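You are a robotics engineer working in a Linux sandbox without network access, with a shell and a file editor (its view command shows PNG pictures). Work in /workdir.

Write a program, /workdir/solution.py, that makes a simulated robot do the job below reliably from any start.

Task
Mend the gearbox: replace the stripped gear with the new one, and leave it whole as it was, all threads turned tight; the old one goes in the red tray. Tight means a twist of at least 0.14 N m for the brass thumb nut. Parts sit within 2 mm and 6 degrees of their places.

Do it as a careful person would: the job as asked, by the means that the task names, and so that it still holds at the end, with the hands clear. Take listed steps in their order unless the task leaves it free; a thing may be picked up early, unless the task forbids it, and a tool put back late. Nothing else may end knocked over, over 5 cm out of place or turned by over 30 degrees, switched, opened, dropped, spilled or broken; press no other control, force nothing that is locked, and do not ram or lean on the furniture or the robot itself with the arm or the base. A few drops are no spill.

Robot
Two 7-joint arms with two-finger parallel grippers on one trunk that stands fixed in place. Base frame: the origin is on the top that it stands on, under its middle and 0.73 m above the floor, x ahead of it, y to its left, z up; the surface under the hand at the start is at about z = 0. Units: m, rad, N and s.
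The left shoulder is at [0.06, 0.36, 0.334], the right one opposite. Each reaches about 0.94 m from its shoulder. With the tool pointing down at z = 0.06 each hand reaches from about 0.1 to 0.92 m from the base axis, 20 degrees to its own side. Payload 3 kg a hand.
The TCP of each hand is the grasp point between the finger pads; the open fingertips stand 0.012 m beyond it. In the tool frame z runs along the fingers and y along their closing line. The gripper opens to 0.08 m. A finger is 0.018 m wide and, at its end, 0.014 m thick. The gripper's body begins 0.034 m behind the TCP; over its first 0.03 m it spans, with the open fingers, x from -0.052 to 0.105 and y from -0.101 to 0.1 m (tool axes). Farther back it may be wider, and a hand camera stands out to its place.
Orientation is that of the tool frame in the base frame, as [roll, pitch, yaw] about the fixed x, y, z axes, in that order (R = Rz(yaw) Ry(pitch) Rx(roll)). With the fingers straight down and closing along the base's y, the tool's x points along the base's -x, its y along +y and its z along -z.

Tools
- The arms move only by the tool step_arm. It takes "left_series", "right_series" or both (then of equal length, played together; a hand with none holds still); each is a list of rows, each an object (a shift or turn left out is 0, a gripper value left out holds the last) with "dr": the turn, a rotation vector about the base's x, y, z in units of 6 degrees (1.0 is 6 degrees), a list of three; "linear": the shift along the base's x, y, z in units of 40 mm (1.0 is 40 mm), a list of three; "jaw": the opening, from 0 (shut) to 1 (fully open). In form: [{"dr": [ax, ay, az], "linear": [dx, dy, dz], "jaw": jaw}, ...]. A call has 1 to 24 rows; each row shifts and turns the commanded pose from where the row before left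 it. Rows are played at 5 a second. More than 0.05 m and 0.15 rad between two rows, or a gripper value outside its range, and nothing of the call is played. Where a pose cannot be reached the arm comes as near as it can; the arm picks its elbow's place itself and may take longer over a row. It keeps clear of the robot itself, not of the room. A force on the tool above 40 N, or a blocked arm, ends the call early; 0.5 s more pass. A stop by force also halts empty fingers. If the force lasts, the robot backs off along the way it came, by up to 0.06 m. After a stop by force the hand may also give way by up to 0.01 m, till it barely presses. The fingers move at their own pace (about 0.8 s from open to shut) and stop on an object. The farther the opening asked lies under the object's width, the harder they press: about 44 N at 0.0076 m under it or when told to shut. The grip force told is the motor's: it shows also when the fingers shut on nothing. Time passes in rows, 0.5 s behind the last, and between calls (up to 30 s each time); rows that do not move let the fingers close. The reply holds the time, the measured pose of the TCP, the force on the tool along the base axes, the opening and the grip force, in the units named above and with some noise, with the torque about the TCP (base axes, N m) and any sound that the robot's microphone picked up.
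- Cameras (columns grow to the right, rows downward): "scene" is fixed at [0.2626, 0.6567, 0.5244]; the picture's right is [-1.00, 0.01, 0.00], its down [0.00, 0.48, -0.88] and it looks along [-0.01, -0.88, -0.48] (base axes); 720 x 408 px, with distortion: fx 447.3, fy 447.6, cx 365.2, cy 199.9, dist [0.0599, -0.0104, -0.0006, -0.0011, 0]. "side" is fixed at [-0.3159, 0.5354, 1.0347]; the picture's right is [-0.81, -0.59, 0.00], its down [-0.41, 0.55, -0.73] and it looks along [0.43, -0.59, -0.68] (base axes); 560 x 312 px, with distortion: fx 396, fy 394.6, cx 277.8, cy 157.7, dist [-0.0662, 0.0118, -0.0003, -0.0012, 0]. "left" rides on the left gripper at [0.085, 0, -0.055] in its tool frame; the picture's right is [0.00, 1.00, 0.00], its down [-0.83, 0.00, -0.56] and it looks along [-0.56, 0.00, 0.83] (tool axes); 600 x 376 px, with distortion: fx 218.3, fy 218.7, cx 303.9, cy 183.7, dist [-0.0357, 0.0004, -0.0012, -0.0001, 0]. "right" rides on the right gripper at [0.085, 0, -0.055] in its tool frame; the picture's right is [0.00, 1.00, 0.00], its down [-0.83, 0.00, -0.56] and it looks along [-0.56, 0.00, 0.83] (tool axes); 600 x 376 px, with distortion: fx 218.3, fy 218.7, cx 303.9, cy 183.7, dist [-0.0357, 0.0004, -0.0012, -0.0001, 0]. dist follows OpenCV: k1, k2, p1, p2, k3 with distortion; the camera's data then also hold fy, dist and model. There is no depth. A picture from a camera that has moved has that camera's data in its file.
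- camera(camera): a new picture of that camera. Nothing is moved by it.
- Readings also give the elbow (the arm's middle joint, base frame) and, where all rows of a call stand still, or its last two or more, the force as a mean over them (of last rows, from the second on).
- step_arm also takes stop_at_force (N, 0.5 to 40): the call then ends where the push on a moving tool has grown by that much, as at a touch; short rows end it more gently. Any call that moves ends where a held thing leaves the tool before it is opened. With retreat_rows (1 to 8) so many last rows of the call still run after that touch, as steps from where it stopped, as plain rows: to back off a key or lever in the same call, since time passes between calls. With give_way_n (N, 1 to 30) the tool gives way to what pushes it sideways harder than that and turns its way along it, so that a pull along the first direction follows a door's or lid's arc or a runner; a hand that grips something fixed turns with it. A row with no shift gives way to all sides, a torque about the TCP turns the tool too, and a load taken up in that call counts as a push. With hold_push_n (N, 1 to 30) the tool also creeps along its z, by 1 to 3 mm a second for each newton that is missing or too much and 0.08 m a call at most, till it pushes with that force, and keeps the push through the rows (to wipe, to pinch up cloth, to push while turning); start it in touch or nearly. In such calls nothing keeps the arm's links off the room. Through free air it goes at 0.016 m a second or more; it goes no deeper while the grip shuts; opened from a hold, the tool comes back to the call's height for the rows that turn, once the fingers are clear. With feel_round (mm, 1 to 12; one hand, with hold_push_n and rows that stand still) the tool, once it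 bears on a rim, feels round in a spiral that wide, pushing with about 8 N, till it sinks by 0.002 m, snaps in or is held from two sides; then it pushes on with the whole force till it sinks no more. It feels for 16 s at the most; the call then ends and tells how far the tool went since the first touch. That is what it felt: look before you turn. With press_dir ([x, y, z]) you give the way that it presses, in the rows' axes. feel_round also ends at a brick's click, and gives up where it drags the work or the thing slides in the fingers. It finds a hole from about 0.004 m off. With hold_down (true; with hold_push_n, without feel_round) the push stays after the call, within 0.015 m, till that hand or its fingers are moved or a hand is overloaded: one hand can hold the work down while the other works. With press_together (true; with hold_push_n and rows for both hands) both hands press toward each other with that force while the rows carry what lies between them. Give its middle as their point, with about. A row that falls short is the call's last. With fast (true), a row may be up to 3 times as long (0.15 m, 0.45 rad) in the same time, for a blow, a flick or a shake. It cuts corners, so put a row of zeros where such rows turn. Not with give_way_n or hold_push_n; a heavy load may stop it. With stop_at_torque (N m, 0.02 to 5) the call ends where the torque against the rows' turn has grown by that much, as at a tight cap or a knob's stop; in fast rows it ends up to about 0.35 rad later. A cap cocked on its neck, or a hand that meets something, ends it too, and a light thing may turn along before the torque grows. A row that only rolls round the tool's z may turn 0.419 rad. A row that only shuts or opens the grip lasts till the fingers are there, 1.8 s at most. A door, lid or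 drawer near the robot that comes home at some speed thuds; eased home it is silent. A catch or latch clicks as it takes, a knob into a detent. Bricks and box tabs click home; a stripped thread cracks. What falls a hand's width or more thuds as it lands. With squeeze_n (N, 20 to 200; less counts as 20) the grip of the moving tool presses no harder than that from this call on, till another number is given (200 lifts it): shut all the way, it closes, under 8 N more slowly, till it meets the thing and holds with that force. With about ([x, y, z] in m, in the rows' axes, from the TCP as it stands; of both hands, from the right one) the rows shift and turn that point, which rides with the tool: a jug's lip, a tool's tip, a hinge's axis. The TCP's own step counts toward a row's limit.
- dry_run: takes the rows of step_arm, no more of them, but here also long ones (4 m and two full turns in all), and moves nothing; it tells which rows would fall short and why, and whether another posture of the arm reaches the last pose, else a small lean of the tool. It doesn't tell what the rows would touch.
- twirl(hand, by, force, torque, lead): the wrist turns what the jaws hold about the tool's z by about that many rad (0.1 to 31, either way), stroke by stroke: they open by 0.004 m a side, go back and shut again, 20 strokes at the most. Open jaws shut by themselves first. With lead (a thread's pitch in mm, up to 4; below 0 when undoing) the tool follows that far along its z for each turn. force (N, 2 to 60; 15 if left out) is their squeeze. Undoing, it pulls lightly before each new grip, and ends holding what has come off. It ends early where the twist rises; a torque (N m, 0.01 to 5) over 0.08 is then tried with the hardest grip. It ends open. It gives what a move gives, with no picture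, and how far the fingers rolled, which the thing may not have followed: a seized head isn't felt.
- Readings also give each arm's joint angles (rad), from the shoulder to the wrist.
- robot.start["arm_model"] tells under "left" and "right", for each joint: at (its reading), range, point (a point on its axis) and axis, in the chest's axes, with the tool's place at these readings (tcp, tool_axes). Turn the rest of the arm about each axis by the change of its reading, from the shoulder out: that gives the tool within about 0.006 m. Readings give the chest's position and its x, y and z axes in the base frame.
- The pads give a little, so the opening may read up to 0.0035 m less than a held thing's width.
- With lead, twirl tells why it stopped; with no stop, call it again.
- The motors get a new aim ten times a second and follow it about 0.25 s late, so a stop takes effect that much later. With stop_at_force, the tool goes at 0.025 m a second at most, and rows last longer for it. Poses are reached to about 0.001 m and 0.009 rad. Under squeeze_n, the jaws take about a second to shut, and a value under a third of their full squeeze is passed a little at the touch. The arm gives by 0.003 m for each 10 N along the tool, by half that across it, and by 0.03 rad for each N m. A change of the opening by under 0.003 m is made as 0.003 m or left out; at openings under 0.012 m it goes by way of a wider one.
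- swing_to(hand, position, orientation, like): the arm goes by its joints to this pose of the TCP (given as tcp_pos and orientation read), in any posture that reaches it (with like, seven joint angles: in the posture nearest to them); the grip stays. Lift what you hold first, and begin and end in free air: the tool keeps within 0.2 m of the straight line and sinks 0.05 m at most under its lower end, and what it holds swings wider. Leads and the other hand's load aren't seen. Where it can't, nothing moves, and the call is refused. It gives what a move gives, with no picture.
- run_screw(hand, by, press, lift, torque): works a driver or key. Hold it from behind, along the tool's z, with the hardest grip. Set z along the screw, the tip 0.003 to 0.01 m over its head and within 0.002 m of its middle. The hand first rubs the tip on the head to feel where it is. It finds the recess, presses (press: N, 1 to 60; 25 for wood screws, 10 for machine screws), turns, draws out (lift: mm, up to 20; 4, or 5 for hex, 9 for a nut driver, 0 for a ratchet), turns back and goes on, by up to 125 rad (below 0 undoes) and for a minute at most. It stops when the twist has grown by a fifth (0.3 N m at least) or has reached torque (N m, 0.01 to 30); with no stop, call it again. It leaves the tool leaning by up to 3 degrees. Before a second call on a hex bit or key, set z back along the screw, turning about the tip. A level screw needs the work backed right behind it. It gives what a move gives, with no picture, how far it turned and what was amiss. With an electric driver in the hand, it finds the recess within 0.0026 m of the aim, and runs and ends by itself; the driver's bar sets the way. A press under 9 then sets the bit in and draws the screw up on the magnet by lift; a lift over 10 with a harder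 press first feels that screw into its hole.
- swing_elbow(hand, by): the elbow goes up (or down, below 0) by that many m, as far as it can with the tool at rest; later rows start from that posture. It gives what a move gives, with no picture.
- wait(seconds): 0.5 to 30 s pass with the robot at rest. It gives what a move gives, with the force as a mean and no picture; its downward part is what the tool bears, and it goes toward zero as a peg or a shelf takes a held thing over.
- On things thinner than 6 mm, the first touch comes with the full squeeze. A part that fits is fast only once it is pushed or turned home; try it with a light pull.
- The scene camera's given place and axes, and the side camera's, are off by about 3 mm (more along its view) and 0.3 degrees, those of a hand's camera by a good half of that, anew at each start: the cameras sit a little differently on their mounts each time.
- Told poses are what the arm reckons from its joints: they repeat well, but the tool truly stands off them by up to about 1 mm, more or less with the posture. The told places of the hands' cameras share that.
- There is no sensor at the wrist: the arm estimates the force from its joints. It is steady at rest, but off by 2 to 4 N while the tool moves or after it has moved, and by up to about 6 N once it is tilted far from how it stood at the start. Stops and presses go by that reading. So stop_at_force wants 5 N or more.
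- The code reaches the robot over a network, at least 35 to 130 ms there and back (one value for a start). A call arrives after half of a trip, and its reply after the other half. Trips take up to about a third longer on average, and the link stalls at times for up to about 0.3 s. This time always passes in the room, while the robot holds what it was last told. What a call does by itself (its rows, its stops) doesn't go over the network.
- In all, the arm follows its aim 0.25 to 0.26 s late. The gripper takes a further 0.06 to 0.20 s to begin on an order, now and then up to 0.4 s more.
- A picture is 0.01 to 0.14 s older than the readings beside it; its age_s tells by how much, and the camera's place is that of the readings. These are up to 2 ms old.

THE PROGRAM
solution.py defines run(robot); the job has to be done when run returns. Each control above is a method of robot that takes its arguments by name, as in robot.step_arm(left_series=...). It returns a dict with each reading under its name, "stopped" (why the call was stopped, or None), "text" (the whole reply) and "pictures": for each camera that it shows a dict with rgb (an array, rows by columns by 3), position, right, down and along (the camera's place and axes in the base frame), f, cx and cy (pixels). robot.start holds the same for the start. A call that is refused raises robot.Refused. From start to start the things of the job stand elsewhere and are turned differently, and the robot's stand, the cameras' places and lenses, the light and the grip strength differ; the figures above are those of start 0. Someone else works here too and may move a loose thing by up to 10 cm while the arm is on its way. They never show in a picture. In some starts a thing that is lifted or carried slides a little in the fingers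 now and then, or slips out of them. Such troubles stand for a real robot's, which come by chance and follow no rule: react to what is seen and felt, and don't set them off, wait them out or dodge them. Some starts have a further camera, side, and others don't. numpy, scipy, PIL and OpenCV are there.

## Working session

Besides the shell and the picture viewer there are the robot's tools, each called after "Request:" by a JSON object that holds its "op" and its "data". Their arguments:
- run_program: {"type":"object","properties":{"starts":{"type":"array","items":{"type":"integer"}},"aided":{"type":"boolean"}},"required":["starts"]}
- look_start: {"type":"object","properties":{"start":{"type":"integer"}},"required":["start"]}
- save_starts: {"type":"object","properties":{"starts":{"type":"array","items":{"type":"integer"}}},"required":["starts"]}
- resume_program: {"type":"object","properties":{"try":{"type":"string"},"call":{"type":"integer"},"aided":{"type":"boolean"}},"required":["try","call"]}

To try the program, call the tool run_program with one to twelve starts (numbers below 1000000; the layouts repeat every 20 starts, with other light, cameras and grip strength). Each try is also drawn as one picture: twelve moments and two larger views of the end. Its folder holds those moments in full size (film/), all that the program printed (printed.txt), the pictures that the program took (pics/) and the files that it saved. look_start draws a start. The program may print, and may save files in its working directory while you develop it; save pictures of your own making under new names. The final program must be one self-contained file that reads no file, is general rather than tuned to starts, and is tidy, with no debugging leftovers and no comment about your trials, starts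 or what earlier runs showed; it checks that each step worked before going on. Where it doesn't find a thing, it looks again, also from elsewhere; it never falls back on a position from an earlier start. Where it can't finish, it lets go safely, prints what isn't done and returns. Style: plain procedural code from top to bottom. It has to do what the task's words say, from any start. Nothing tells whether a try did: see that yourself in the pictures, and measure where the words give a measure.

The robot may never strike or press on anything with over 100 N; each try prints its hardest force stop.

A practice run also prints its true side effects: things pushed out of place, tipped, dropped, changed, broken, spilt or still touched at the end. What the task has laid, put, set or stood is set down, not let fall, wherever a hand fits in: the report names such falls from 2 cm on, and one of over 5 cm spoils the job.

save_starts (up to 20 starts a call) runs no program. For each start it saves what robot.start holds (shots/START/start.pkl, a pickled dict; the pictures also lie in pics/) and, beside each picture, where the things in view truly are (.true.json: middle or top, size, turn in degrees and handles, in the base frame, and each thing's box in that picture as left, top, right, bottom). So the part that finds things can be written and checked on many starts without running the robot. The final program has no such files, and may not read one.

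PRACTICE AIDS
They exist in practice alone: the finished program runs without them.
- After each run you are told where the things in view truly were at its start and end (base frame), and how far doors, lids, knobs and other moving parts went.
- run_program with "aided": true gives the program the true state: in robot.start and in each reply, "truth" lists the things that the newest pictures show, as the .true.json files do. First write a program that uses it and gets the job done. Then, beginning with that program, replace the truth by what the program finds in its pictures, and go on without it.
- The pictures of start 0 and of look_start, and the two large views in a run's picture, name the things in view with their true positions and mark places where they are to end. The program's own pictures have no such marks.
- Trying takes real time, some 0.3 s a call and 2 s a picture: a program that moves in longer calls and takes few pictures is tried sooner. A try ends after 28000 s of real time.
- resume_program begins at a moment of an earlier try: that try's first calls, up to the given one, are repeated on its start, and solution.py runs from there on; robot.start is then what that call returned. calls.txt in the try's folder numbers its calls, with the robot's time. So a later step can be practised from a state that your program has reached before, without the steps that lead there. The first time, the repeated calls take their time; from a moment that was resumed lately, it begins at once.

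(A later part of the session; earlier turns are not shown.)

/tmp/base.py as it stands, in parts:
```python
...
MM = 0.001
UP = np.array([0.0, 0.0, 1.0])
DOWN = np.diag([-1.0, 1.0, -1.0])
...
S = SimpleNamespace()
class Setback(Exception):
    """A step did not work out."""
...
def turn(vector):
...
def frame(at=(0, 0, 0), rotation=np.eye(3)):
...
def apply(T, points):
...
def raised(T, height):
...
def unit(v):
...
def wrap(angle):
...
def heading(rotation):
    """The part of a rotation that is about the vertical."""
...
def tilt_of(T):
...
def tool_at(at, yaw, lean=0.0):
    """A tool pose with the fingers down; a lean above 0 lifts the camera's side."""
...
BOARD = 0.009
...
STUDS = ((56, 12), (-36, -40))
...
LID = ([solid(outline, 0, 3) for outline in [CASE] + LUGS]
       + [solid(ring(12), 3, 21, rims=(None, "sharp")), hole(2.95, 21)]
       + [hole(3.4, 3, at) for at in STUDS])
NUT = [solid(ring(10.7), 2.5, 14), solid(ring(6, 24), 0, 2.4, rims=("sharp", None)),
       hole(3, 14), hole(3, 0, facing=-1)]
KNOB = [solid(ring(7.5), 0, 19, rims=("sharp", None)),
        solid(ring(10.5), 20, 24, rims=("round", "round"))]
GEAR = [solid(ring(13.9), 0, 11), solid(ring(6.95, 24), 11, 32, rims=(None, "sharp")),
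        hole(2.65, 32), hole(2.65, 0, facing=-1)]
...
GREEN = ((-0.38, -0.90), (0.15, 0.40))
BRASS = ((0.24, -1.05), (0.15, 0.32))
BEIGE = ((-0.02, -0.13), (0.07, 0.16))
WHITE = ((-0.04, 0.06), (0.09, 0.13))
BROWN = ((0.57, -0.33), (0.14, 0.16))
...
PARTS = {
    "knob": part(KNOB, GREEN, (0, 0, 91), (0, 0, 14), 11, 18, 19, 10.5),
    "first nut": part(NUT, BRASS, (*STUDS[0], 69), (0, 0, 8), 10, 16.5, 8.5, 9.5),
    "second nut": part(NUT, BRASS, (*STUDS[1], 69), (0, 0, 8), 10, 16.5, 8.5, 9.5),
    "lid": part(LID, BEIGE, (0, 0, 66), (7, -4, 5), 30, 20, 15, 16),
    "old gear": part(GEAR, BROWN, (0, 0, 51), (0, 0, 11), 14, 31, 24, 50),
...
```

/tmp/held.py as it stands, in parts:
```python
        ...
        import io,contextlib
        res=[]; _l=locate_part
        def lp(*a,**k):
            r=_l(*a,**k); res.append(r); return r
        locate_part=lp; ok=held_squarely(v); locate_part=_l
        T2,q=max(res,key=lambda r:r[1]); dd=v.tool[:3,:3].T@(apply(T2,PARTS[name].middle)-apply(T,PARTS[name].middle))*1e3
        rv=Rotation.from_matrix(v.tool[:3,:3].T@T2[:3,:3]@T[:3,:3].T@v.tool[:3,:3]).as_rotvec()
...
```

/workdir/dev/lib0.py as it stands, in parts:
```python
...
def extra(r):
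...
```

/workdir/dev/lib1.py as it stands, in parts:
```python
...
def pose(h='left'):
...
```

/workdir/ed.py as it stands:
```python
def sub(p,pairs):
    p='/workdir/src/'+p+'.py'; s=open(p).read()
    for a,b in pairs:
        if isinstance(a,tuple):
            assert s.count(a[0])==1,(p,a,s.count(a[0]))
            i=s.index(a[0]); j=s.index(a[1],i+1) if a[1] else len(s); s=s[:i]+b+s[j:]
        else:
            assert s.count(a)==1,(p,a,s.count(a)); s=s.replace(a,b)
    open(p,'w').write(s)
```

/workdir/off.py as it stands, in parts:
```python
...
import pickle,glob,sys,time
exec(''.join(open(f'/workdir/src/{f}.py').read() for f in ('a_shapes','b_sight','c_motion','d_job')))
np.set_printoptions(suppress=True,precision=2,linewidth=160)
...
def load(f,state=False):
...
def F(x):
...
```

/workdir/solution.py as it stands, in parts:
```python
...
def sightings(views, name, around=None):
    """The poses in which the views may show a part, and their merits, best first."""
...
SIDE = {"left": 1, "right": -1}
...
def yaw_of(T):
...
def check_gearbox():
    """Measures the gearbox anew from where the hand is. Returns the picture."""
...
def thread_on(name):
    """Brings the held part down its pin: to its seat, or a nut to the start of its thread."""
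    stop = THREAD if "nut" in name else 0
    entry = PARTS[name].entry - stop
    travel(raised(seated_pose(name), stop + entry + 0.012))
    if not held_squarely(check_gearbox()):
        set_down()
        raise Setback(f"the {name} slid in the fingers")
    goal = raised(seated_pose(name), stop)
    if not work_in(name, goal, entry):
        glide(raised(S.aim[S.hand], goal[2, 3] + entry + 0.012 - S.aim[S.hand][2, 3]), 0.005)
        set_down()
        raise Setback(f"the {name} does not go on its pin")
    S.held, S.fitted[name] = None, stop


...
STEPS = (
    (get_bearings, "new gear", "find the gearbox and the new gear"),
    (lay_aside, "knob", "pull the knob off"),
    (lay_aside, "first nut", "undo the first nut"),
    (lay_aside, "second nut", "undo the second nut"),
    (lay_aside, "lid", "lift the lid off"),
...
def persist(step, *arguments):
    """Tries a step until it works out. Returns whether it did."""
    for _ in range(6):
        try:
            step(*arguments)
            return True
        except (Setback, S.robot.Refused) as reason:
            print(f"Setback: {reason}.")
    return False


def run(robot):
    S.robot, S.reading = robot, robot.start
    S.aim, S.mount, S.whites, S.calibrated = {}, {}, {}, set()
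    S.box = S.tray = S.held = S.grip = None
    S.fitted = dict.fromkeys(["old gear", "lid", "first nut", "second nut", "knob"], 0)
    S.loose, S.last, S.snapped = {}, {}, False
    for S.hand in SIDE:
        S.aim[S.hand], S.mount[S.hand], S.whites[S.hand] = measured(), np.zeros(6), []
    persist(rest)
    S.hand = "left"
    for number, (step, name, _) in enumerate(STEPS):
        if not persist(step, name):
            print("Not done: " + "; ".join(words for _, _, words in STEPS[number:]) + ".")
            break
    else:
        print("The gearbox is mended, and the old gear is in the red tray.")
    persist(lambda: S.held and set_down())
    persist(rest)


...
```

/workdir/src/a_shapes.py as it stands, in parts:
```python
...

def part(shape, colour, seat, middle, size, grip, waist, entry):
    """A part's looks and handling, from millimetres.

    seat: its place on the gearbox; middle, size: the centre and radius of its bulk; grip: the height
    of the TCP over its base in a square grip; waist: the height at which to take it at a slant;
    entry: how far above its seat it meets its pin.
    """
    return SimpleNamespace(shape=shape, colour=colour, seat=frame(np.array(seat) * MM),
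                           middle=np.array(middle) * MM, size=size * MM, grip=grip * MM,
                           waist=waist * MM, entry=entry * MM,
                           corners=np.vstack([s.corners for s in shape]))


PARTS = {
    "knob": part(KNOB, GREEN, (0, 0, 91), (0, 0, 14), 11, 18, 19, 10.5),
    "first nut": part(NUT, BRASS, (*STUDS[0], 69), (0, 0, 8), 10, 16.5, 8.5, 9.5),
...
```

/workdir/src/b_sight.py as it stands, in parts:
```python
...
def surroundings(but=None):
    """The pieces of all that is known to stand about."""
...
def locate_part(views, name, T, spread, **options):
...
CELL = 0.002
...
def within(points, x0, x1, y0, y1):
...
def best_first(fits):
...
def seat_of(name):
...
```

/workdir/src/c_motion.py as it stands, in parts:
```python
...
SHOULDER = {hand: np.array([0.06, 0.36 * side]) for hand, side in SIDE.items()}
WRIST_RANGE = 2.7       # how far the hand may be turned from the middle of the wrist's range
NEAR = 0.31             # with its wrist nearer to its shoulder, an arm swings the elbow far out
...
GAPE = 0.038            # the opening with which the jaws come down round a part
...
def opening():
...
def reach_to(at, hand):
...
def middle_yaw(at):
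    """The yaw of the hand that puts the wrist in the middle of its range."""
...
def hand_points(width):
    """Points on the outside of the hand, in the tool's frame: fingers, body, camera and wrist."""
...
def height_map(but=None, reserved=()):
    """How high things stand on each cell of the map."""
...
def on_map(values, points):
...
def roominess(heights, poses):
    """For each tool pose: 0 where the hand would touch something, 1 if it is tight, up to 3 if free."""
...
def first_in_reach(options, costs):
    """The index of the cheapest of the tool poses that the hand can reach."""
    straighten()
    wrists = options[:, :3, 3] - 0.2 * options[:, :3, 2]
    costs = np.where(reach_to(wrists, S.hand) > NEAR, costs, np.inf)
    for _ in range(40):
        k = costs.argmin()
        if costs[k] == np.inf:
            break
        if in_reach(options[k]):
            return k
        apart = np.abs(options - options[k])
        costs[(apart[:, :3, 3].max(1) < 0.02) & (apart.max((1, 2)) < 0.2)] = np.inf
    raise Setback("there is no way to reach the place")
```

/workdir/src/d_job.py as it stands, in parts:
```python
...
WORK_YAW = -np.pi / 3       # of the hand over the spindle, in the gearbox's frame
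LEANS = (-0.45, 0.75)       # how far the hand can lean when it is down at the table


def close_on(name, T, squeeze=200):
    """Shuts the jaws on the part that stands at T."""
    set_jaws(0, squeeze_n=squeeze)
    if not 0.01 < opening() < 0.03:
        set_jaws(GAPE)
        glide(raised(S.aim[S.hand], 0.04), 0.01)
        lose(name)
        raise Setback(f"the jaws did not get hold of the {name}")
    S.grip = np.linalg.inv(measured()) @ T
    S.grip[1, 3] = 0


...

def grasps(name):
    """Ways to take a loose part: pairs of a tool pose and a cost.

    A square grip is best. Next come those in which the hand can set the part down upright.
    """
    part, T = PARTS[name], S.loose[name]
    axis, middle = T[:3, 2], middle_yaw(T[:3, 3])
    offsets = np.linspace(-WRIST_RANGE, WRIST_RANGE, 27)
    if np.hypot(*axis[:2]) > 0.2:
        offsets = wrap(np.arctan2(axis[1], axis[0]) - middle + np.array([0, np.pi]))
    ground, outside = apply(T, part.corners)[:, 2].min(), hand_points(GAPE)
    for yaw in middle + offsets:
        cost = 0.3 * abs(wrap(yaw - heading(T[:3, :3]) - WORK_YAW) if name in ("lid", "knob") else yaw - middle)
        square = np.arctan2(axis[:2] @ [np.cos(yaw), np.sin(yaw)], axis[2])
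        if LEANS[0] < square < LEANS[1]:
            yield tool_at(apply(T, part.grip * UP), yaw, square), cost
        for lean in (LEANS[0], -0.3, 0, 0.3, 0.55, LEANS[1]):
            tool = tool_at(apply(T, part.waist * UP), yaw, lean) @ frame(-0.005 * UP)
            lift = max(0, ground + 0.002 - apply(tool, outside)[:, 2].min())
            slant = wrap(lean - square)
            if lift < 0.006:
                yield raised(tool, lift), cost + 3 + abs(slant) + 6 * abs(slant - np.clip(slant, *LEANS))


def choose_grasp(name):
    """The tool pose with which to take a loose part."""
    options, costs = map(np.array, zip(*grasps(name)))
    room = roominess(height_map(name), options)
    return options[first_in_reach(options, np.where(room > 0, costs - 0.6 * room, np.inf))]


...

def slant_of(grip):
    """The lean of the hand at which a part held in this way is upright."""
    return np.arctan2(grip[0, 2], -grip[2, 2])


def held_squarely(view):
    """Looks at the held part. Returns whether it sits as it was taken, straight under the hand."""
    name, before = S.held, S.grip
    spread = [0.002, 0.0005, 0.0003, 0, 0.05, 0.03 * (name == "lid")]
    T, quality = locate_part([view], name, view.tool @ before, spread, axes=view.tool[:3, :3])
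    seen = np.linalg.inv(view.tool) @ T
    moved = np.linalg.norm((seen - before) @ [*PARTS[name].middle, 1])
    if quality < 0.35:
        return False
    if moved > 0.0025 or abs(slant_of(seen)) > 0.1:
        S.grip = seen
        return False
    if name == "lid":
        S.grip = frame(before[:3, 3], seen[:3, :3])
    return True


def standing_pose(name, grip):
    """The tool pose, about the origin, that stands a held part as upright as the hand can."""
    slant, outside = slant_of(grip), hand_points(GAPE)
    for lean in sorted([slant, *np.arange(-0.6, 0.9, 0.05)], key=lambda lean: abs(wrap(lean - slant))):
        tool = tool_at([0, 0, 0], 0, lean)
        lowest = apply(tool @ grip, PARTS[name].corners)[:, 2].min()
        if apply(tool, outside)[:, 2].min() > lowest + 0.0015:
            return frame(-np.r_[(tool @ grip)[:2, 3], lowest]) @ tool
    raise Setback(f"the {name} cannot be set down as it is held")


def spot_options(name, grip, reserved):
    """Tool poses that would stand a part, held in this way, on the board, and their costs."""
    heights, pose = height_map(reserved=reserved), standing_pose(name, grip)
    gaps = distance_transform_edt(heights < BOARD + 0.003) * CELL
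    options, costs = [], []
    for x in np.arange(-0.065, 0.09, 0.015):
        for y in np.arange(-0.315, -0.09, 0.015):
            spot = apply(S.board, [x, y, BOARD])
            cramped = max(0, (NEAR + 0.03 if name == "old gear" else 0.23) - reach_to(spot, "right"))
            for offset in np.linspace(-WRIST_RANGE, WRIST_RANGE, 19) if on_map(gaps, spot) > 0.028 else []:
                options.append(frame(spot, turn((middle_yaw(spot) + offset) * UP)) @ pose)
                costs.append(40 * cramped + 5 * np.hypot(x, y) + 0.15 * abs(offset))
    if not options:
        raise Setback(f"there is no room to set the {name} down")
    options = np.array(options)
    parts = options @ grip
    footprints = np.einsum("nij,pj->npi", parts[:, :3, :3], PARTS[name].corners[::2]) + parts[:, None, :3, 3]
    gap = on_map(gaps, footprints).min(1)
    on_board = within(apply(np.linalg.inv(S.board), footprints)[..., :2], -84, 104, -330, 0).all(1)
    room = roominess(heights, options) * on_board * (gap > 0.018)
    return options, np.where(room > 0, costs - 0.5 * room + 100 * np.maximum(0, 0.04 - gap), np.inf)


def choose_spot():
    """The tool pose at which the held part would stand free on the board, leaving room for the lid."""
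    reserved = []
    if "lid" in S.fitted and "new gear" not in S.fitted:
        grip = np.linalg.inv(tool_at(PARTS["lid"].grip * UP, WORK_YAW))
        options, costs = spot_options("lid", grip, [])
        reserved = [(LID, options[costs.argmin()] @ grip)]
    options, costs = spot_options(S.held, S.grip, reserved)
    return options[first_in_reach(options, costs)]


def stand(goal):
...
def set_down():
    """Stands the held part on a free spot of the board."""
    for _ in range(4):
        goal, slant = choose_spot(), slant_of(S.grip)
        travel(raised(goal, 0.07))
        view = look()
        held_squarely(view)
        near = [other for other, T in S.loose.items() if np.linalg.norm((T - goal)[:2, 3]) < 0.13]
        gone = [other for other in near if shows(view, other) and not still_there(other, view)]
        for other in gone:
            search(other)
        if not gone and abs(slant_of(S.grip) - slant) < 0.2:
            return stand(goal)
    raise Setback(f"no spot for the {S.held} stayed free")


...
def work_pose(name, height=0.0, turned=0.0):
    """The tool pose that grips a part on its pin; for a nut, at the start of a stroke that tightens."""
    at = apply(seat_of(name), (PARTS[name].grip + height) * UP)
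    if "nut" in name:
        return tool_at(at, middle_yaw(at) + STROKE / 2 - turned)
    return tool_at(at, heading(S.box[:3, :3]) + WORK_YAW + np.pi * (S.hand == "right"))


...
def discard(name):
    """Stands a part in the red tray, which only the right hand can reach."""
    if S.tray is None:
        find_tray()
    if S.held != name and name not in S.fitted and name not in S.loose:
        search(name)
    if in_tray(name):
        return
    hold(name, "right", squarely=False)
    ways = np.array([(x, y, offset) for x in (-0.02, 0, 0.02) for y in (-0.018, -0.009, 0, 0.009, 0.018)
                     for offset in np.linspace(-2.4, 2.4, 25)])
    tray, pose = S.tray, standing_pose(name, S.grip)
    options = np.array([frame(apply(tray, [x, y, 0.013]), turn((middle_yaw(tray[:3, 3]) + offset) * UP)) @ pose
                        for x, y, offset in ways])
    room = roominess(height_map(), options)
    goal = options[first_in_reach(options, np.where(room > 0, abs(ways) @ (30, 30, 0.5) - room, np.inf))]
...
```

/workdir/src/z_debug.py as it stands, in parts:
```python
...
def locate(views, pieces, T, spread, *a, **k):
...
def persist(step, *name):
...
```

```bash
cd /workdir && python3 - <<'EOF'
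exec(open('/workdir/ed.py').read())
sub('a_shapes',[
(("def part(shape","    return SimpleNamespace(shape=shape"),'''def part(shape, colour, seat, middle, size, grip, waist, entry, steady):
    """A part's looks and handling, from millimetres.

    seat: its place on the gearbox; middle, size: the centre and radius of its bulk; grip: the height
    of the TCP over its base in a square grip; waist: the height at which to take it at a slant;
    entry: how far above its seat it meets its pin; steady: the tilt (rad) from which it rights itself.
    """
'''),
("waist=waist * MM, entry=entry * MM,","waist=waist * MM, entry=entry * MM, steady=steady,"),
(('    "knob": part(','}\n'),'''    "knob": part(KNOB, GREEN, (0, 0, 91), (0, 0, 14), 11, 18, 19, 10.5, 0.33),
    "first nut": part(NUT, BRASS, (*STUDS[0], 69), (0, 0, 8), 10, 14.5, 13, 9.5, 0.6),
    "second nut": part(NUT, BRASS, (*STUDS[1], 69), (0, 0, 8), 10, 14.5, 13, 9.5, 0.6),
    "lid": part(LID, BEIGE, (0, 0, 66), (7, -4, 5), 30, 20, 15, 16, 0.6),
    "old gear": part(GEAR, BROWN, (0, 0, 51), (0, 0, 11), 14, 31, 24, 50, 0.6),
    "new gear": part(GEAR, WHITE, (0, 0, 51), (0, 0, 11), 14, 31, 24, 50, 0.6),
'''),
])
sub('c_motion',[
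('''    wrists = options[:, :3, 3] - 0.2 * options[:, :3, 2]
    costs = np.where(reach_to(wrists, S.hand) > NEAR, costs, np.inf)
''','''    reach = reach_to(options[:, :3, 3] - 0.2 * options[:, :3, 2], S.hand)
    costs = np.where(reach > NEAR, costs + 8 * np.maximum(0, reach - 0.65), np.inf)
''')])
sub('d_job',[
("LEANS = (-0.45, 0.75)       # how far the hand can lean when it is down at the table\n",
 "LEANS = (-0.45, -0.3, 0, 0.3, 0.55, 0.75)       # of the hand, when it is down at the table\n"),
("    if not 0.01 < opening() < 0.03:","    if not 0.01 < opening() < GAPE - 0.004:"),
(("def grasps(name):","def choose_grasp(name):"),'''def standing_pose(name, grip):
    """The tool pose, about the origin, that puts a held part down, and how awkwardly the part ends up.

    It is stood up if the hand can lean far enough for that, and else laid on its side.
    """
    part, outside, ways = PARTS[name], hand_points(GAPE), []
    slant = np.arctan2(grip[0, 2], -grip[2, 2])
    for lean in [np.clip(slant, -0.6, 0.9), *np.arange(-0.6, 0.9, 0.05)]:
        tool = tool_at([0, 0, 0], 0, lean)
        tilt, lowest = tilt_of(tool @ grip), apply(tool @ grip, part.corners)[:, 2].min()
        if apply(tool, outside)[:, 2].min() > lowest + 0.001:
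            awkward = tilt if tilt < part.steady else 1 + abs(tilt - 1.5) + 0.1 * abs(lean)
            ways.append((frame(-np.r_[(tool @ grip)[:2, 3], lowest]) @ tool, awkward))
    return min(ways, key=lambda way: way[1], default=(None, np.inf))


def grasps(name):
    """Ways to take a loose part: pairs of a tool pose and a cost.

    A square grip is best. Next come those in which the hand can stand the part up, and last those
    in which it can only carry it to a place with more room.
    """
    part, T = PARTS[name], S.loose[name]
    axis, middle = T[:3, 2], middle_yaw(T[:3, 3])
    corners, outside = apply(T, part.corners), hand_points(GAPE)
    lying = np.hypot(*axis[:2]) > 0.2
    along = np.arctan2(axis[1], axis[0]) - middle if lying else 0
    offsets = wrap(along + np.arange(30) * np.pi / 15)
    for yaw in middle + offsets[abs(offsets) < WRIST_RANGE]:
        cost = 0.3 * abs(wrap(yaw - heading(T[:3, :3]) - WORK_YAW) if name in ("lid", "knob") else yaw - middle)
        closing = np.array([-np.sin(yaw), np.cos(yaw), 0])
        square = np.arctan2(axis[:2] @ [np.cos(yaw), np.sin(yaw)], axis[2])
        if abs(axis @ closing) > 0.2:
            fits = name != "lid" and np.ptp(corners @ closing) < GAPE - 0.006
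            leans, cost = LEANS[1:4] * fits, cost + 2
            centre = apply(T, part.middle)
            centre = centre + closing * ((corners @ closing).min() + np.ptp(corners @ closing) / 2 - centre @ closing)
        elif LEANS[0] < square < LEANS[-1]:
            yield tool_at(apply(T, part.grip * UP), yaw, square), cost
            leans, centre = LEANS, apply(T, part.waist * UP)
        else:
            leans = LEANS
            centre = apply(T, (part.waist if axis[2] > -0.5 else part.corners[:, 2].max() - part.waist) * UP)
        for lean in leans:
            tool = tool_at(centre, yaw, lean) @ frame(-0.005 * UP)
            lift = max(0, corners[:, 2].min() + 0.002 - apply(tool, outside)[:, 2].min())
            tool = raised(tool, lift)
            if lift < 0.006:
                yield tool, cost + 3 + 0.5 * abs(lean) + 5 * standing_pose(name, np.linalg.inv(tool) @ T)[1]


'''),
(("def slant_of(grip):","def spot_options("),'''def held_squarely(view):
    """Looks at the held part. Returns whether it sits as it was taken, straight under the hand."""
    name, before = S.held, S.grip
    pinch = frame(PARTS[name].waist * UP)
    spread = [0.002, 0.0005, 0.0003, 0.08 * (name == "knob"), 0.05, 0.03 * (name == "lid")]
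    T, quality = locate([view], [(PARTS[name].shape, np.linalg.inv(pinch))], view.tool @ before @ pinch, spread,
                        surroundings(name), view.tool[:3, :3])
    seen = np.linalg.inv(view.tool) @ T @ np.linalg.inv(pinch)
    moved = np.linalg.norm((seen - before) @ [*PARTS[name].middle, 1])
    if quality < 0.35:
        return False
    if moved > 0.0025 or tilt_of(frame(rotation=DOWN) @ seen) > 0.09:
        S.grip = seen
        return False
    if name == "lid":
        S.grip = frame(before[:3, 3], seen[:3, :3])
    return True


'''),
(("def spot_options(","def choose_spot():"),'''def spot_options(name, grip, reserved):
    """Tool poses that would put a part, held in this way, on the board, and their costs.

    A part that has to be laid down points at the shoulder, well away from the gearbox: so the hand
    has the room and the reach to lean over it.
    """
    heights, (pose, awkward) = height_map(reserved=reserved), standing_pose(name, grip)
    gaps = distance_transform_edt(heights < BOARD + 0.003) * CELL
    options, costs = [], []
    for x in np.arange(-0.065, 0.09, 0.015):
        for y in np.arange(-0.315, -0.09, 0.015):
            spot = apply(S.board, [x, y, BOARD])
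            cramped = max(0, (NEAR + 0.03 if name == "old gear" else 0.23) - reach_to(spot, "right"))
            if pose is None or on_map(gaps, spot) < 0.028:
                continue
            for offset in np.linspace(-WRIST_RANGE, WRIST_RANGE, 19):
                options.append(frame(spot, turn((middle_yaw(spot) + offset) * UP)) @ pose)
                if awkward < 1:
                    costs.append(40 * cramped + 5 * np.hypot(x, y) + 0.15 * abs(offset))
                else:
                    toward = unit(SHOULDER[S.hand] - spot[:2]) @ (options[-1] @ grip)[:2, 2]
                    costs.append(20 * np.hypot(x, y + 0.22) - 4 * toward)
    if not options:
        raise Setback(f"there is no room to set the {name} down")
    options = np.array(options)
    parts = options @ grip
    footprints = np.einsum("nij,pj->npi", parts[:, :3, :3], PARTS[name].corners[::2]) + parts[:, None, :3, 3]
    gap = on_map(gaps, footprints).min(1)
    on_board = within(apply(np.linalg.inv(S.board), footprints)[..., :2], -84, 104, -330, 0).all(1)
    room = roominess(heights, options) * on_board * (gap > 0.018)
    return options, np.where(room > 0, costs - 0.5 * room + 100 * np.maximum(0, 0.04 - gap), np.inf)


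'''),
("        goal, slant = choose_spot(), slant_of(S.grip)","        goal, axis = choose_spot(), S.grip[:3, 2]"),
("        if not gone and abs(slant_of(S.grip) - slant) < 0.2:","        if not gone and axis @ S.grip[:3, 2] > 0.99:"),
("    tray, pose = S.tray, standing_pose(name, S.grip)","    tray, (pose, _) = S.tray, standing_pose(name, S.grip)"),
("    at = apply(seat_of(name), (PARTS[name].grip + height) * UP)","    at = apply(seat_of(name), max(PARTS[name].grip + height, 0.0165) * UP)"),
])
EOF
sed -i 's/res=\[\]; _l=locate_part/res=[]; _l=locate/; s/locate_part=lp; ok=held_squarely(v); locate_part=_l/locate=lp; ok=held_squarely(v); locate=_l/; s/T2,q=max(res,key=lambda r:r\[1\]);/T2,q=res[0]; T2=T2@frame(-PARTS[name].waist*UP);/' /tmp/held.py; python3 /tmp/held.py 019 022 025
```

```text
knob 39 q min/med 0.37 0.66 max d [1.37 0.42 0.13] max rot [3.28 3.04 0.  ] rejected 0
first nut 51 q min/med 0.50 0.61 max d [1.21 0.55 0.05] max rot [0.   1.84 0.  ] rejected 0
second nut 70 q min/med 0.52 0.64 max d [1.53 0.51 0.05] max rot [0.   1.08 0.  ] rejected 0
lid 47 q min/med 0.40 0.82 max d [1.55 0.81 0.75] max rot [0.   3.12 4.05] rejected 0
old gear 16 q min/med 0.48 0.62 max d [1.05 0.63 0.08] max rot [0.   1.84 0.  ] rejected 0
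new gear 34 q min/med 0.38 0.56 max d [1.36 0.67 0.13] max rot [0.   2.03 0.  ] rejected 2
/019_start6 52 second nut true [-0.12  0.1   1.27] t 8 True q0.41 [1.49 0.02 0.05] [-0.   -1.23 -0.  ]
/022_start1 31 new gear true [ 0.04 -0.68 -0.16] t 0 False q0.53 [ 0.19 -0.09 -0.09] [-0.    0.36  0.  ]
/022_start1 32 new gear true [0.42 0.23 0.27] t 1 False q0.65 [-0.11 -0.26 -0.11] [ 0.   -0.11 -0.  ]
025_start18 36 lid true [-1.14 -1.09 -2.09] t 0 True q0.92 [-0.16 -0.22 -0.39] [-0.    0.18 -0.35]
/025_start5 56 knob true [-1.54 -1.23  0.1 ] t 12 True q0.37 [-0.68 -0.3  -0.03] [ 3.34 -1.21 -0.  ]
/025_start5 57 knob true [-0.79 -1.61  1.4 ] t 9 True q0.37 [-1.44  0.7  -0.09] [-2.89  0.53  0.  ]
/025_start5 59 knob true [-1.11  0.2   0.76] t 4 True q0.72 [-0.49 -0.33 -0.11] [ 2.28  1.04 -0.  ]
/025_start5 60 knob true [-0.51  0.54  1.07] t 4 True q0.85 [ 0.3  -0.35 -0.07] [ 1.07  0.36 -0.  ]
/025_start9 13 first nut true [-1.6  -0.47  2.67] t 0 True q0.56 [2.33 0.36 0.1 ] [-0.    1.84 -0.  ]
/025_start9 48 second nut true [ 0.51 -0.53  7.74] t 1 False q0.26 [-2.46  0.05 -0.07] [ 0.   -0.79  0.  ]
/025_start9 49 second nut true [ 0.33 -0.09  7.24] t 1 False q0.15 [1.74 0.15 0.05] [-0.    0.15 -0.  ]
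/025_start9 54 second nut true [ 1.3  -0.07  5.02] t 1 False q0.19 [0.33 0.01 0.01] [ 0.    0.28 -0.  ]
/025_start9 55 second nut true [1.11 0.15 5.22] t 1 False q0.28 [0.45 0.03 0.03] [ 0.    0.67 -0.  ]
```

```bash
cd /workdir && python3 - <<'EOF'
exec(open('/workdir/ed.py').read())
sub('d_job',[
(("def held_squarely(view):","def spot_options("),'''def held_squarely(view):
    """Looks at the held part. Returns whether it sits as it was taken, neither slid nor cocked."""
    name, before = S.held, S.grip
    waist = apply(before, PARTS[name].waist * UP)
    changes = [frame(slide * UP) for slide in (0, 0.004, 0.008)]
    changes += [frame(waist, turn([cock, 0, 0])) @ frame(-waist) for cock in (-0.18, 0.18)]
    spread, fits = [0.002, 0.0005, 0.0003, 0, 0.05, 0.03 * (name == "lid")], []
    for change in changes:
        T, quality = locate_part([view], name, view.tool @ change @ before, spread, axes=view.tool[:3, :3])
        fits.append((np.linalg.inv(view.tool) @ T, quality - 0.08 * bool(fits)))
    seen, quality = best_first(fits)[0]
    moved = np.linalg.norm((seen - before) @ [*PARTS[name].middle, 1])
    if quality < 0.35:
        return False
    if moved > 0.0025 or tilt_of(frame(rotation=DOWN) @ seen) > 0.09:
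        S.grip = seen
        return False
    if name == "lid":
        S.grip = frame(before[:3, 3], seen[:3, :3])
    return True


''')])
EOF
sed -i 's/T2,q=res\[0\]; T2=T2@frame(-PARTS\[name\].waist\*UP);/T2,q=max([(r[0],r[1]-0.08*(i>0)) for i,r in enumerate(res)],key=lambda r:r[1]);/' /tmp/held.py; python3 /tmp/held.py 019 022 025
```

```text
knob 39 q min/med 0.41 0.65 max d [1.78 0.77 0.11] max rot [0.   2.92 0.  ] rejected 0
first nut 51 q min/med 0.50 0.62 max d [1.15 0.55 0.06] max rot [0.   1.93 0.  ] rejected 0
second nut 70 q min/med 0.47 0.64 max d [4.12 0.51 3.85] max rot [0.   1.47 0.  ] rejected 1
lid 47 q min/med 0.41 0.82 max d [1.55 0.81 0.76] max rot [0.   3.2  4.05] rejected 0
old gear 16 q min/med 0.48 0.61 max d [0.96 0.66 0.08] max rot [0.   1.76 0.  ] rejected 0
new gear 34 q min/med 0.39 0.56 max d [1.22 0.66 0.14] max rot [0.   1.41 0.  ] rejected 2
/019_start6 52 second nut true [-0.12  0.1   1.27] t 8 True q0.54 [1.69 0.09 0.03] [ 0.   -3.17  0.  ]
/022_start1 31 new gear true [ 0.04 -0.68 -0.16] t 0 False q0.53 [ 0.22 -0.16 -0.08] [-0.    0.23  0.  ]
/022_start1 32 new gear true [0.42 0.23 0.27] t 1 False q0.65 [-0.21 -0.28 -0.14] [ 0.   -0.61 -0.  ]
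/022_start6 55 second nut true [ 0.   -0.38  0.27] t 0 False q0.75 [-4.12  0.08  3.85] [ 0.   -1.47  0.  ]
025_start18 36 lid true [-1.14 -1.09 -2.09] t 0 True q0.92 [-0.16 -0.21 -0.39] [-0.    0.18 -0.35]
/025_start5 56 knob true [-1.54 -1.23  0.1 ] t 12 False q0.53 [-0.63 -1.43 -0.16] [10.31 -1.88  0.17]
/025_start5 57 knob true [-0.79 -1.61  1.4 ] t 9 False q0.81 [-0.14 -1.2  -0.13] [10.31  1.61 -0.15]
/025_start5 59 knob true [-1.11  0.2   0.76] t 4 True q0.72 [-0.32 -0.64 -0.04] [-0.   -0.38 -0.  ]
/025_start5 60 knob true [-0.51  0.54  1.07] t 4 True q0.80 [ 0.3  -0.49 -0.04] [ 0.    0.25 -0.  ]
/025_start9 13 first nut true [-1.6  -0.47  2.67] t 0 False q0.56 [-3.19  0.14  3.91] [0.   0.28 0.  ]
/025_start9 48 second nut true [ 0.51 -0.53  7.74] t 1 False q0.42 [-0.79 -0.1   7.98] [ 0.  -0.6  0. ]
/025_start9 49 second nut true [ 0.33 -0.09  7.24] t 1 False q0.53 [-0.92  0.16  7.97] [ 0.   -0.55  0.  ]
/025_start9 54 second nut true [ 1.3  -0.07  5.02] t 1 False q0.63 [-3.05  0.07  7.9 ] [ 0.   -1.09  0.  ]
/025_start9 55 second nut true [1.11 0.15 5.22] t 1 False q0.58 [-2.97  0.34  7.91] [ 0.  -0.7  0. ]
```

```bash
cd /workdir && python3 - <<'EOF'
exec(open('/workdir/ed.py').read())
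sub('d_job',[
(("    changes = [frame(slide * UP)","    seen, quality = best_first(fits)[0]"),'''    changes = [frame(slide * UP) for slide in (0, 0.004, 0.007)]
    changes += [frame(waist, turn([cock, 0, 0])) @ frame(-waist) for cock in (-0.18, 0.18)]
    fits = []
    for change in changes:
        spread = [0.0004, 0.0005, 0.001] if change[2, 3] > 0.002 else [0.002, 0.0005, 0.0003]
        T, quality = locate_part([view], name, view.tool @ change @ before,
                                 [*spread, 0, 0.05, 0.03 * (name == "lid")], axes=view.tool[:3, :3])
        fits.append((np.linalg.inv(view.tool) @ T, quality - 0.08 * bool(fits)))
''')])
EOF
python3 /tmp/held.py 019 022 025
```

```text
knob 39 q min/med 0.41 0.65 max d [1.78 0.77 0.11] max rot [0.   2.92 0.  ] rejected 0
first nut 51 q min/med 0.50 0.62 max d [1.15 0.55 0.06] max rot [0.   1.93 0.  ] rejected 0
second nut 70 q min/med 0.47 0.64 max d [1.51 0.51 0.06] max rot [0.   0.95 0.  ] rejected 0
lid 47 q min/med 0.41 0.82 max d [1.55 0.81 0.76] max rot [0.   3.2  4.05] rejected 0
old gear 16 q min/med 0.48 0.61 max d [0.96 0.66 0.08] max rot [0.   1.76 0.  ] rejected 0
new gear 34 q min/med 0.39 0.56 max d [1.22 0.66 0.14] max rot [0.   1.41 0.  ] rejected 2
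/019_start6 52 second nut true [-0.12  0.1   1.27] t 8 True q0.54 [1.69 0.09 0.03] [ 0.   -3.17  0.  ]
/022_start1 31 new gear true [ 0.04 -0.68 -0.16] t 0 False q0.53 [ 0.22 -0.16 -0.08] [-0.    0.23  0.  ]
/022_start1 32 new gear true [0.42 0.23 0.27] t 1 False q0.65 [-0.21 -0.28 -0.14] [ 0.   -0.61 -0.  ]
025_start18 36 lid true [-1.14 -1.09 -2.09] t 0 True q0.92 [-0.16 -0.21 -0.39] [-0.    0.18 -0.35]
/025_start5 56 knob true [-1.54 -1.23  0.1 ] t 12 False q0.53 [-0.63 -1.43 -0.16] [10.31 -1.88  0.17]
/025_start5 57 knob true [-0.79 -1.61  1.4 ] t 9 False q0.81 [-0.14 -1.2  -0.13] [10.31  1.61 -0.15]
/025_start5 59 knob true [-1.11  0.2   0.76] t 4 True q0.72 [-0.32 -0.64 -0.04] [-0.   -0.38 -0.  ]
/025_start5 60 knob true [-0.51  0.54  1.07] t 4 True q0.80 [ 0.3  -0.49 -0.04] [ 0.    0.25 -0.  ]
/025_start9 13 first nut true [-1.6  -0.47  2.67] t 0 True q0.53 [2.23 0.35 0.12] [ 0.   1.5 -0. ]
/025_start9 48 second nut true [ 0.51 -0.53  7.74] t 1 False q0.41 [ 0.08 -0.09  7.33] [ 0.   -0.34  0.  ]
/025_start9 49 second nut true [ 0.33 -0.09  7.24] t 1 False q0.46 [0.05 0.2  7.24] [ 0.   -0.17  0.  ]
/025_start9 54 second nut true [ 1.3  -0.07  5.02] t 1 False q0.51 [-0.09 -0.11  5.8 ] [-0.   -0.31 -0.  ]
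/025_start9 55 second nut true [1.11 0.15 5.22] t 1 False q0.44 [-0.21  0.35  5.93] [ 0.    0.53 -0.  ]
```

```bash
cd /workdir && python3 - <<'EOF'
exec(open('/workdir/ed.py').read())
sub('d_job',[
('''def held_squarely(view):
    """Looks at the held part. Returns whether it sits as it was taken, neither slid nor cocked."""''',
'''def held_squarely(view, leeway=0.0025):
    """Measures the held part anew. Returns whether it sits straight, and slid no more than the leeway."""'''),
(("    moved = np.linalg.norm((seen - before)","def spot_options("),'''    *aside, down, _ = (seen - before) @ [*PARTS[name].middle, 1]
    if quality < 0.35:
        return False
    if np.hypot(*aside) > 0.0025 or down > leeway or tilt_of(frame(rotation=DOWN) @ seen) > 0.09:
        S.grip = seen
        return False
    S.grip = frame(before[:3, 3] + down * (down > 0.002) * UP, (seen if name == "lid" else before)[:3, :3])
    return True


'''),
("    if not held_squarely(check_gearbox()):","    if not held_squarely(check_gearbox(), 0.009):"),
("    for _ in range(6):\n        try:","    for _ in range(8):\n        try:"),
])
EOF
cat > mkres.py <<'EOF'
"""mkres.py RUN VIEW STEP [extra.py]: debug build that goes on from a saved view; prints the call to resume at"""
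import sys,pickle,base64,os
run,view,step=sys.argv[1],int(sys.argv[2]),int(sys.argv[3])
D=pickle.load(open(f'/workdir/runs/{run}/v{view:03d}.pkl','rb'))
calls=[l.split() for l in open(f'/workdir/runs/{run}/calls.txt') if 'camera' in l]
s=''.join(open(f'/workdir/src/{f}.py').read() for f in ('a_shapes','b_sight','c_motion','d_job'))
assert s.count("    persist(rest)\n    S.hand = \"left\"\n")==1
s=s.replace("    persist(rest)\n    S.hand = \"left\"\n","    _restore()\n").replace("enumerate(STEPS):","list(enumerate(STEPS))[_FIRST:_LAST]:")
s+=open('/workdir/src/z_debug.py').read()+f'''
import base64
_FIRST, _LAST = {step}, None
def _before(): pass
def _restore():
    for k,x in _pk.loads(base64.b64decode({base64.b64encode(pickle.dumps(D['state']))!r})).items(): setattr(S,k,x)
    S.calibrated={{h for h in SIDE if np.any(S.mount[h])}}
    _before()
'''
for f in sys.argv[4:]: s+=open(f).read()
open('/workdir/solution.py','w').write(s)
import runpy; runpy.run_path('/workdir/solution.py')
print('resume at',calls[view-1],D['r']['time_s'],D['state']['held'],D['state']['fitted'],list(D['state']['loose']))
EOF
cat > /tmp/t1.py <<'EOF'
exec(open('/workdir/off.py').read())
for run,n,Tk in (('025_start4',53,None),('025_start3',53,None)):
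    vs=[load('/workdir/runs/%s/v%03d.pkl'%(run,k),True) for k in (n-1,n)]
    T,q=sightings(vs,'knob',np.array([0.25,-0.17,0.01]))[0]; S.loose['knob']=T
    t=time.time(); g=list(grasps('knob')); options,costs=map(np.array,zip(*g)); room=roominess(height_map('knob'),options)
    print(run,F(T),len(g),'%.1fs'%(time.time()-t))
    for k in list(np.argsort(costs)[:4])+list(np.argsort(np.where(room>0,costs-0.6*room,99))[:4]):
        o=options[k]; pose,aw=standing_pose('knob',np.linalg.inv(o)@T)
        print('  cost %.2f room %d yaw %.2f lean %.2f z %.1f awk %.2f setlean %.2f'%(costs[k],room[k],yaw_of(o),np.arcsin(o[2,0]),o[2,3]*1e3,aw,np.arcsin(pose[2,0])))
EOF
python3 /tmp/t1.py; python3 mkres.py 025_start4 50 10
```

```text
resume at ['439', '688.4', 's', 'camera'] 688.3 None {'new gear': 0.0, 'lid': 0.0, 'first nut': 0.0, 'second nut': np.float64(1.0842021724855044e-18)} ['knob', 'old gear']Traceback (most recent call last):
  File "/tmp/t1.py", line 5, in <module>
    t=time.time(); g=list(grasps('knob')); options,costs=map(np.array,zip(*g)); room=roominess(height_map('knob'),options)
                     ~~~~^^^^^^^^^^^^^^^^
  File "<string>", line 1065, in grasps
TypeError: can't multiply sequence by non-int of type 'numpy.bool'
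```

```bash
cd /workdir && python3 - <<'EOF'
exec(open('/workdir/ed.py').read())
sub('d_job',[
(("        if abs(axis @ closing) > 0.2:","        for lean in leans:"),'''        waist = part.waist if axis[2] > -0.5 else part.corners[:, 2].max() - part.waist
        leans, centre = LEANS, apply(T, waist * UP)
        if abs(axis @ closing) > 0.15:
            span = (corners - centre) @ closing
            leans = LEANS[1:4] if name != "lid" and np.ptp(span) < GAPE - 0.006 else ()
            centre, cost = centre + closing * (span.min() + span.max()) / 2, cost + 2
        elif LEANS[0] < square < LEANS[-1]:
            yield tool_at(apply(T, part.grip * UP), yaw, square), cost
''')])
EOF
python3 /tmp/t1.py; python3 mkres.py 025_start4 50 10
```

```text
025_start4 <264.1 -190.0 17.1 y2.972 t1.479> 84 0.2s
  cost 4.50 room 0 yaw -0.17 lean -0.45 z 29.1 awk 0.13 setlean 0.90
  cost 4.83 room 0 yaw -3.32 lean 0.75 z 26.4 awk 0.23 setlean -0.50
  cost 5.17 room 0 yaw -0.17 lean -0.30 z 25.3 awk 0.28 setlean 0.90
  cost 8.42 room 0 yaw -3.32 lean 0.00 z 23.8 awk 1.02 setlean 0.00
  cost 10.04 room 3 yaw -4.36 lean 0.00 z 23.8 awk 1.01 setlean 0.05
  cost 10.12 room 3 yaw -4.57 lean 0.00 z 23.8 awk 1.01 setlean 0.05
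  cost 10.15 room 3 yaw -4.15 lean 0.00 z 23.8 awk 1.02 setlean 0.05
  cost 10.29 room 3 yaw -4.36 lean -0.30 z 25.3 awk 1.03 setlean -0.25
025_start3 <249.6 -149.0 17.3 y-0.607 t1.498> 84 0.2s
  cost 4.59 room 0 yaw -3.75 lean -0.45 z 28.9 awk 0.15 setlean 0.90
  cost 4.93 room 2 yaw -0.60 lean 0.75 z 26.2 awk 0.25 setlean -0.50
  cost 5.27 room 0 yaw -3.75 lean -0.30 z 25.2 awk 0.30 setlean 0.90
  cost 8.33 room 0 yaw -0.60 lean 0.00 z 23.7 awk 1.00 setlean 0.00
  cost 4.93 room 2 yaw -0.60 lean 0.75 z 26.2 awk 0.25 setlean -0.50
  cost 8.88 room 2 yaw -0.60 lean 0.55 z 26.2 awk 1.06 setlean 0.55
  cost 11.06 room 3 yaw -4.16 lean -0.30 z 25.2 awk 1.03 setlean -0.30
  cost 11.13 room 3 yaw -4.37 lean -0.30 z 25.2 awk 1.03 setlean -0.30
resume at ['439', '688.4', 's', 'camera'] 688.3 None {'new gear': 0.0, 'lid': 0.0, 'first nut': 0.0, 'second nut': np.float64(1.0842021724855044e-18)} ['knob', 'old gear']
```

```bash
cd /workdir && python3 - <<'EOF'
exec(open('/workdir/ed.py').read())
sub('d_job',[
("np.arange(30) * np.pi / 15","np.arange(32) * np.pi / 16"),
("            centre, cost = centre + closing * (span.min() + span.max()) / 2, cost + 2\n",
 "            centre = centre + closing * (span.min() + span.max()) / 2\n            cost += 2 + abs(np.sin(2 * (yaw - middle - along)))\n")])
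EOF
python3 mkres.py 025_start4 50 10
```

```text
resume at ['439', '688.4', 's', 'camera'] 688.3 None {'new gear': 0.0, 'lid': 0.0, 'first nut': 0.0, 'second nut': np.float64(1.0842021724855044e-18)} ['knob', 'old gear']
```

Request:
{"op": "resume_program", "data": {"try": "025_start4", "call": 439, "aided": true}}

```text
start 4: the program ran to its end; ended at 923 s after 174 calls; force stops 0; side effects: none; picture: runs/026_start4/film.png
truly, at the start (base frame, m): gear middle [0.198, -0.236, 0.025], turned 136.0 degrees; gearbox lid middle [0.263, -0.064, 0.076], turned -90.0 degrees; brass thumb nut middle [0.309, -0.041, 0.076], turned -90.0 degrees; brass thumb nut middle [0.217, -0.093, 0.076], turned -90.0 degrees; swing knob middle [0.253, -0.053, 0.104], turned -90.0 degrees; scrap top [0.263, 0.202, 0.013], turned -90.0 degrees; gearbox leaflet middle [0.509, -0.065, 0.133], turned -93.0 degrees; yellow t-shirt middle [0.479, -0.453, 0.035], its own corners (two of the hem, then the upper outer ends) [[0.56, -0.458, 0.002], [0.484, -0.476, 0.001], [0.463, -0.355, 0.001], [0.54, -0.526, 0.003]], the middle of its top edge [0.387, -0.4, 0.002], 17% lying open; motor on its stand middle [0.26, 0.001, 0.061], turned -90.0 degrees; blue shorts middle [0.502, 0.333, 0.033], its own corners (two of the hem, then the upper outer ends) [[0.554, 0.324, 0.001], [0.549, 0.441, 0.001], [0.441, 0.455, 0.003], [0.414, 0.306, 0.003]], the middle of its top edge [0.486, 0.411, 0.001], 18% lying open
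truly, at the end (base frame, m): gear middle [0.253, -0.052, 0.067], turned -164.0 degrees; gearbox lid middle [0.263, -0.063, 0.076], turned -91.0 degrees; brass thumb nut middle [0.309, -0.04, 0.076], turned 141.0 degrees; brass thumb nut middle [0.217, -0.092, 0.076], turned 159.0 degrees; swing knob middle [0.253, -0.052, 0.104], turned -112.0 degrees; stripped gear middle [0.261, 0.202, 0.029], turned 36.0 degrees; scrap top [0.263, 0.203, 0.013], turned -90.0 degrees
09.2 y-1.147 t0.002v> lag 5.3 F [-5.6, 4.6, 14.6] M 0.11 w 19.2 42.6 heard: snap
 917.4  look 30 <252.8 -50.7 143.9 y-1.147 t0.003v> w 38.2  lid[263, -63, 76] y-91.0 t0 knob[253, -52, 104] y-112.0 t0
 917.4  check_seated knob #30
 917.4 .   fit <253.5 -50.9 90.8 y-0.002 t0.000> -> (<253.3 -51.2 90.9 y-0.002 t0.053> 0.9692) 
The gearbox is mended, and the old gear is in the red tray.
 917.4  ===== <lambda>
 917.4  ===== w
 917.4  rest
 920.4 . swing True [0.976, -0.112, 0.157, 2.52, 0.028, 0.73, -0.035] -> [0.688, -0.461, 0.023, 2.545, 0.016, 1.054, 0.705]
 922.6 . swing True [0.688, -0.461, 0.023, 2.545, 0.016, 1.054, 0.705] -> [-0.068, -0.335, 0.052, 1.84, 0.019, 1.637, -0.017]
```

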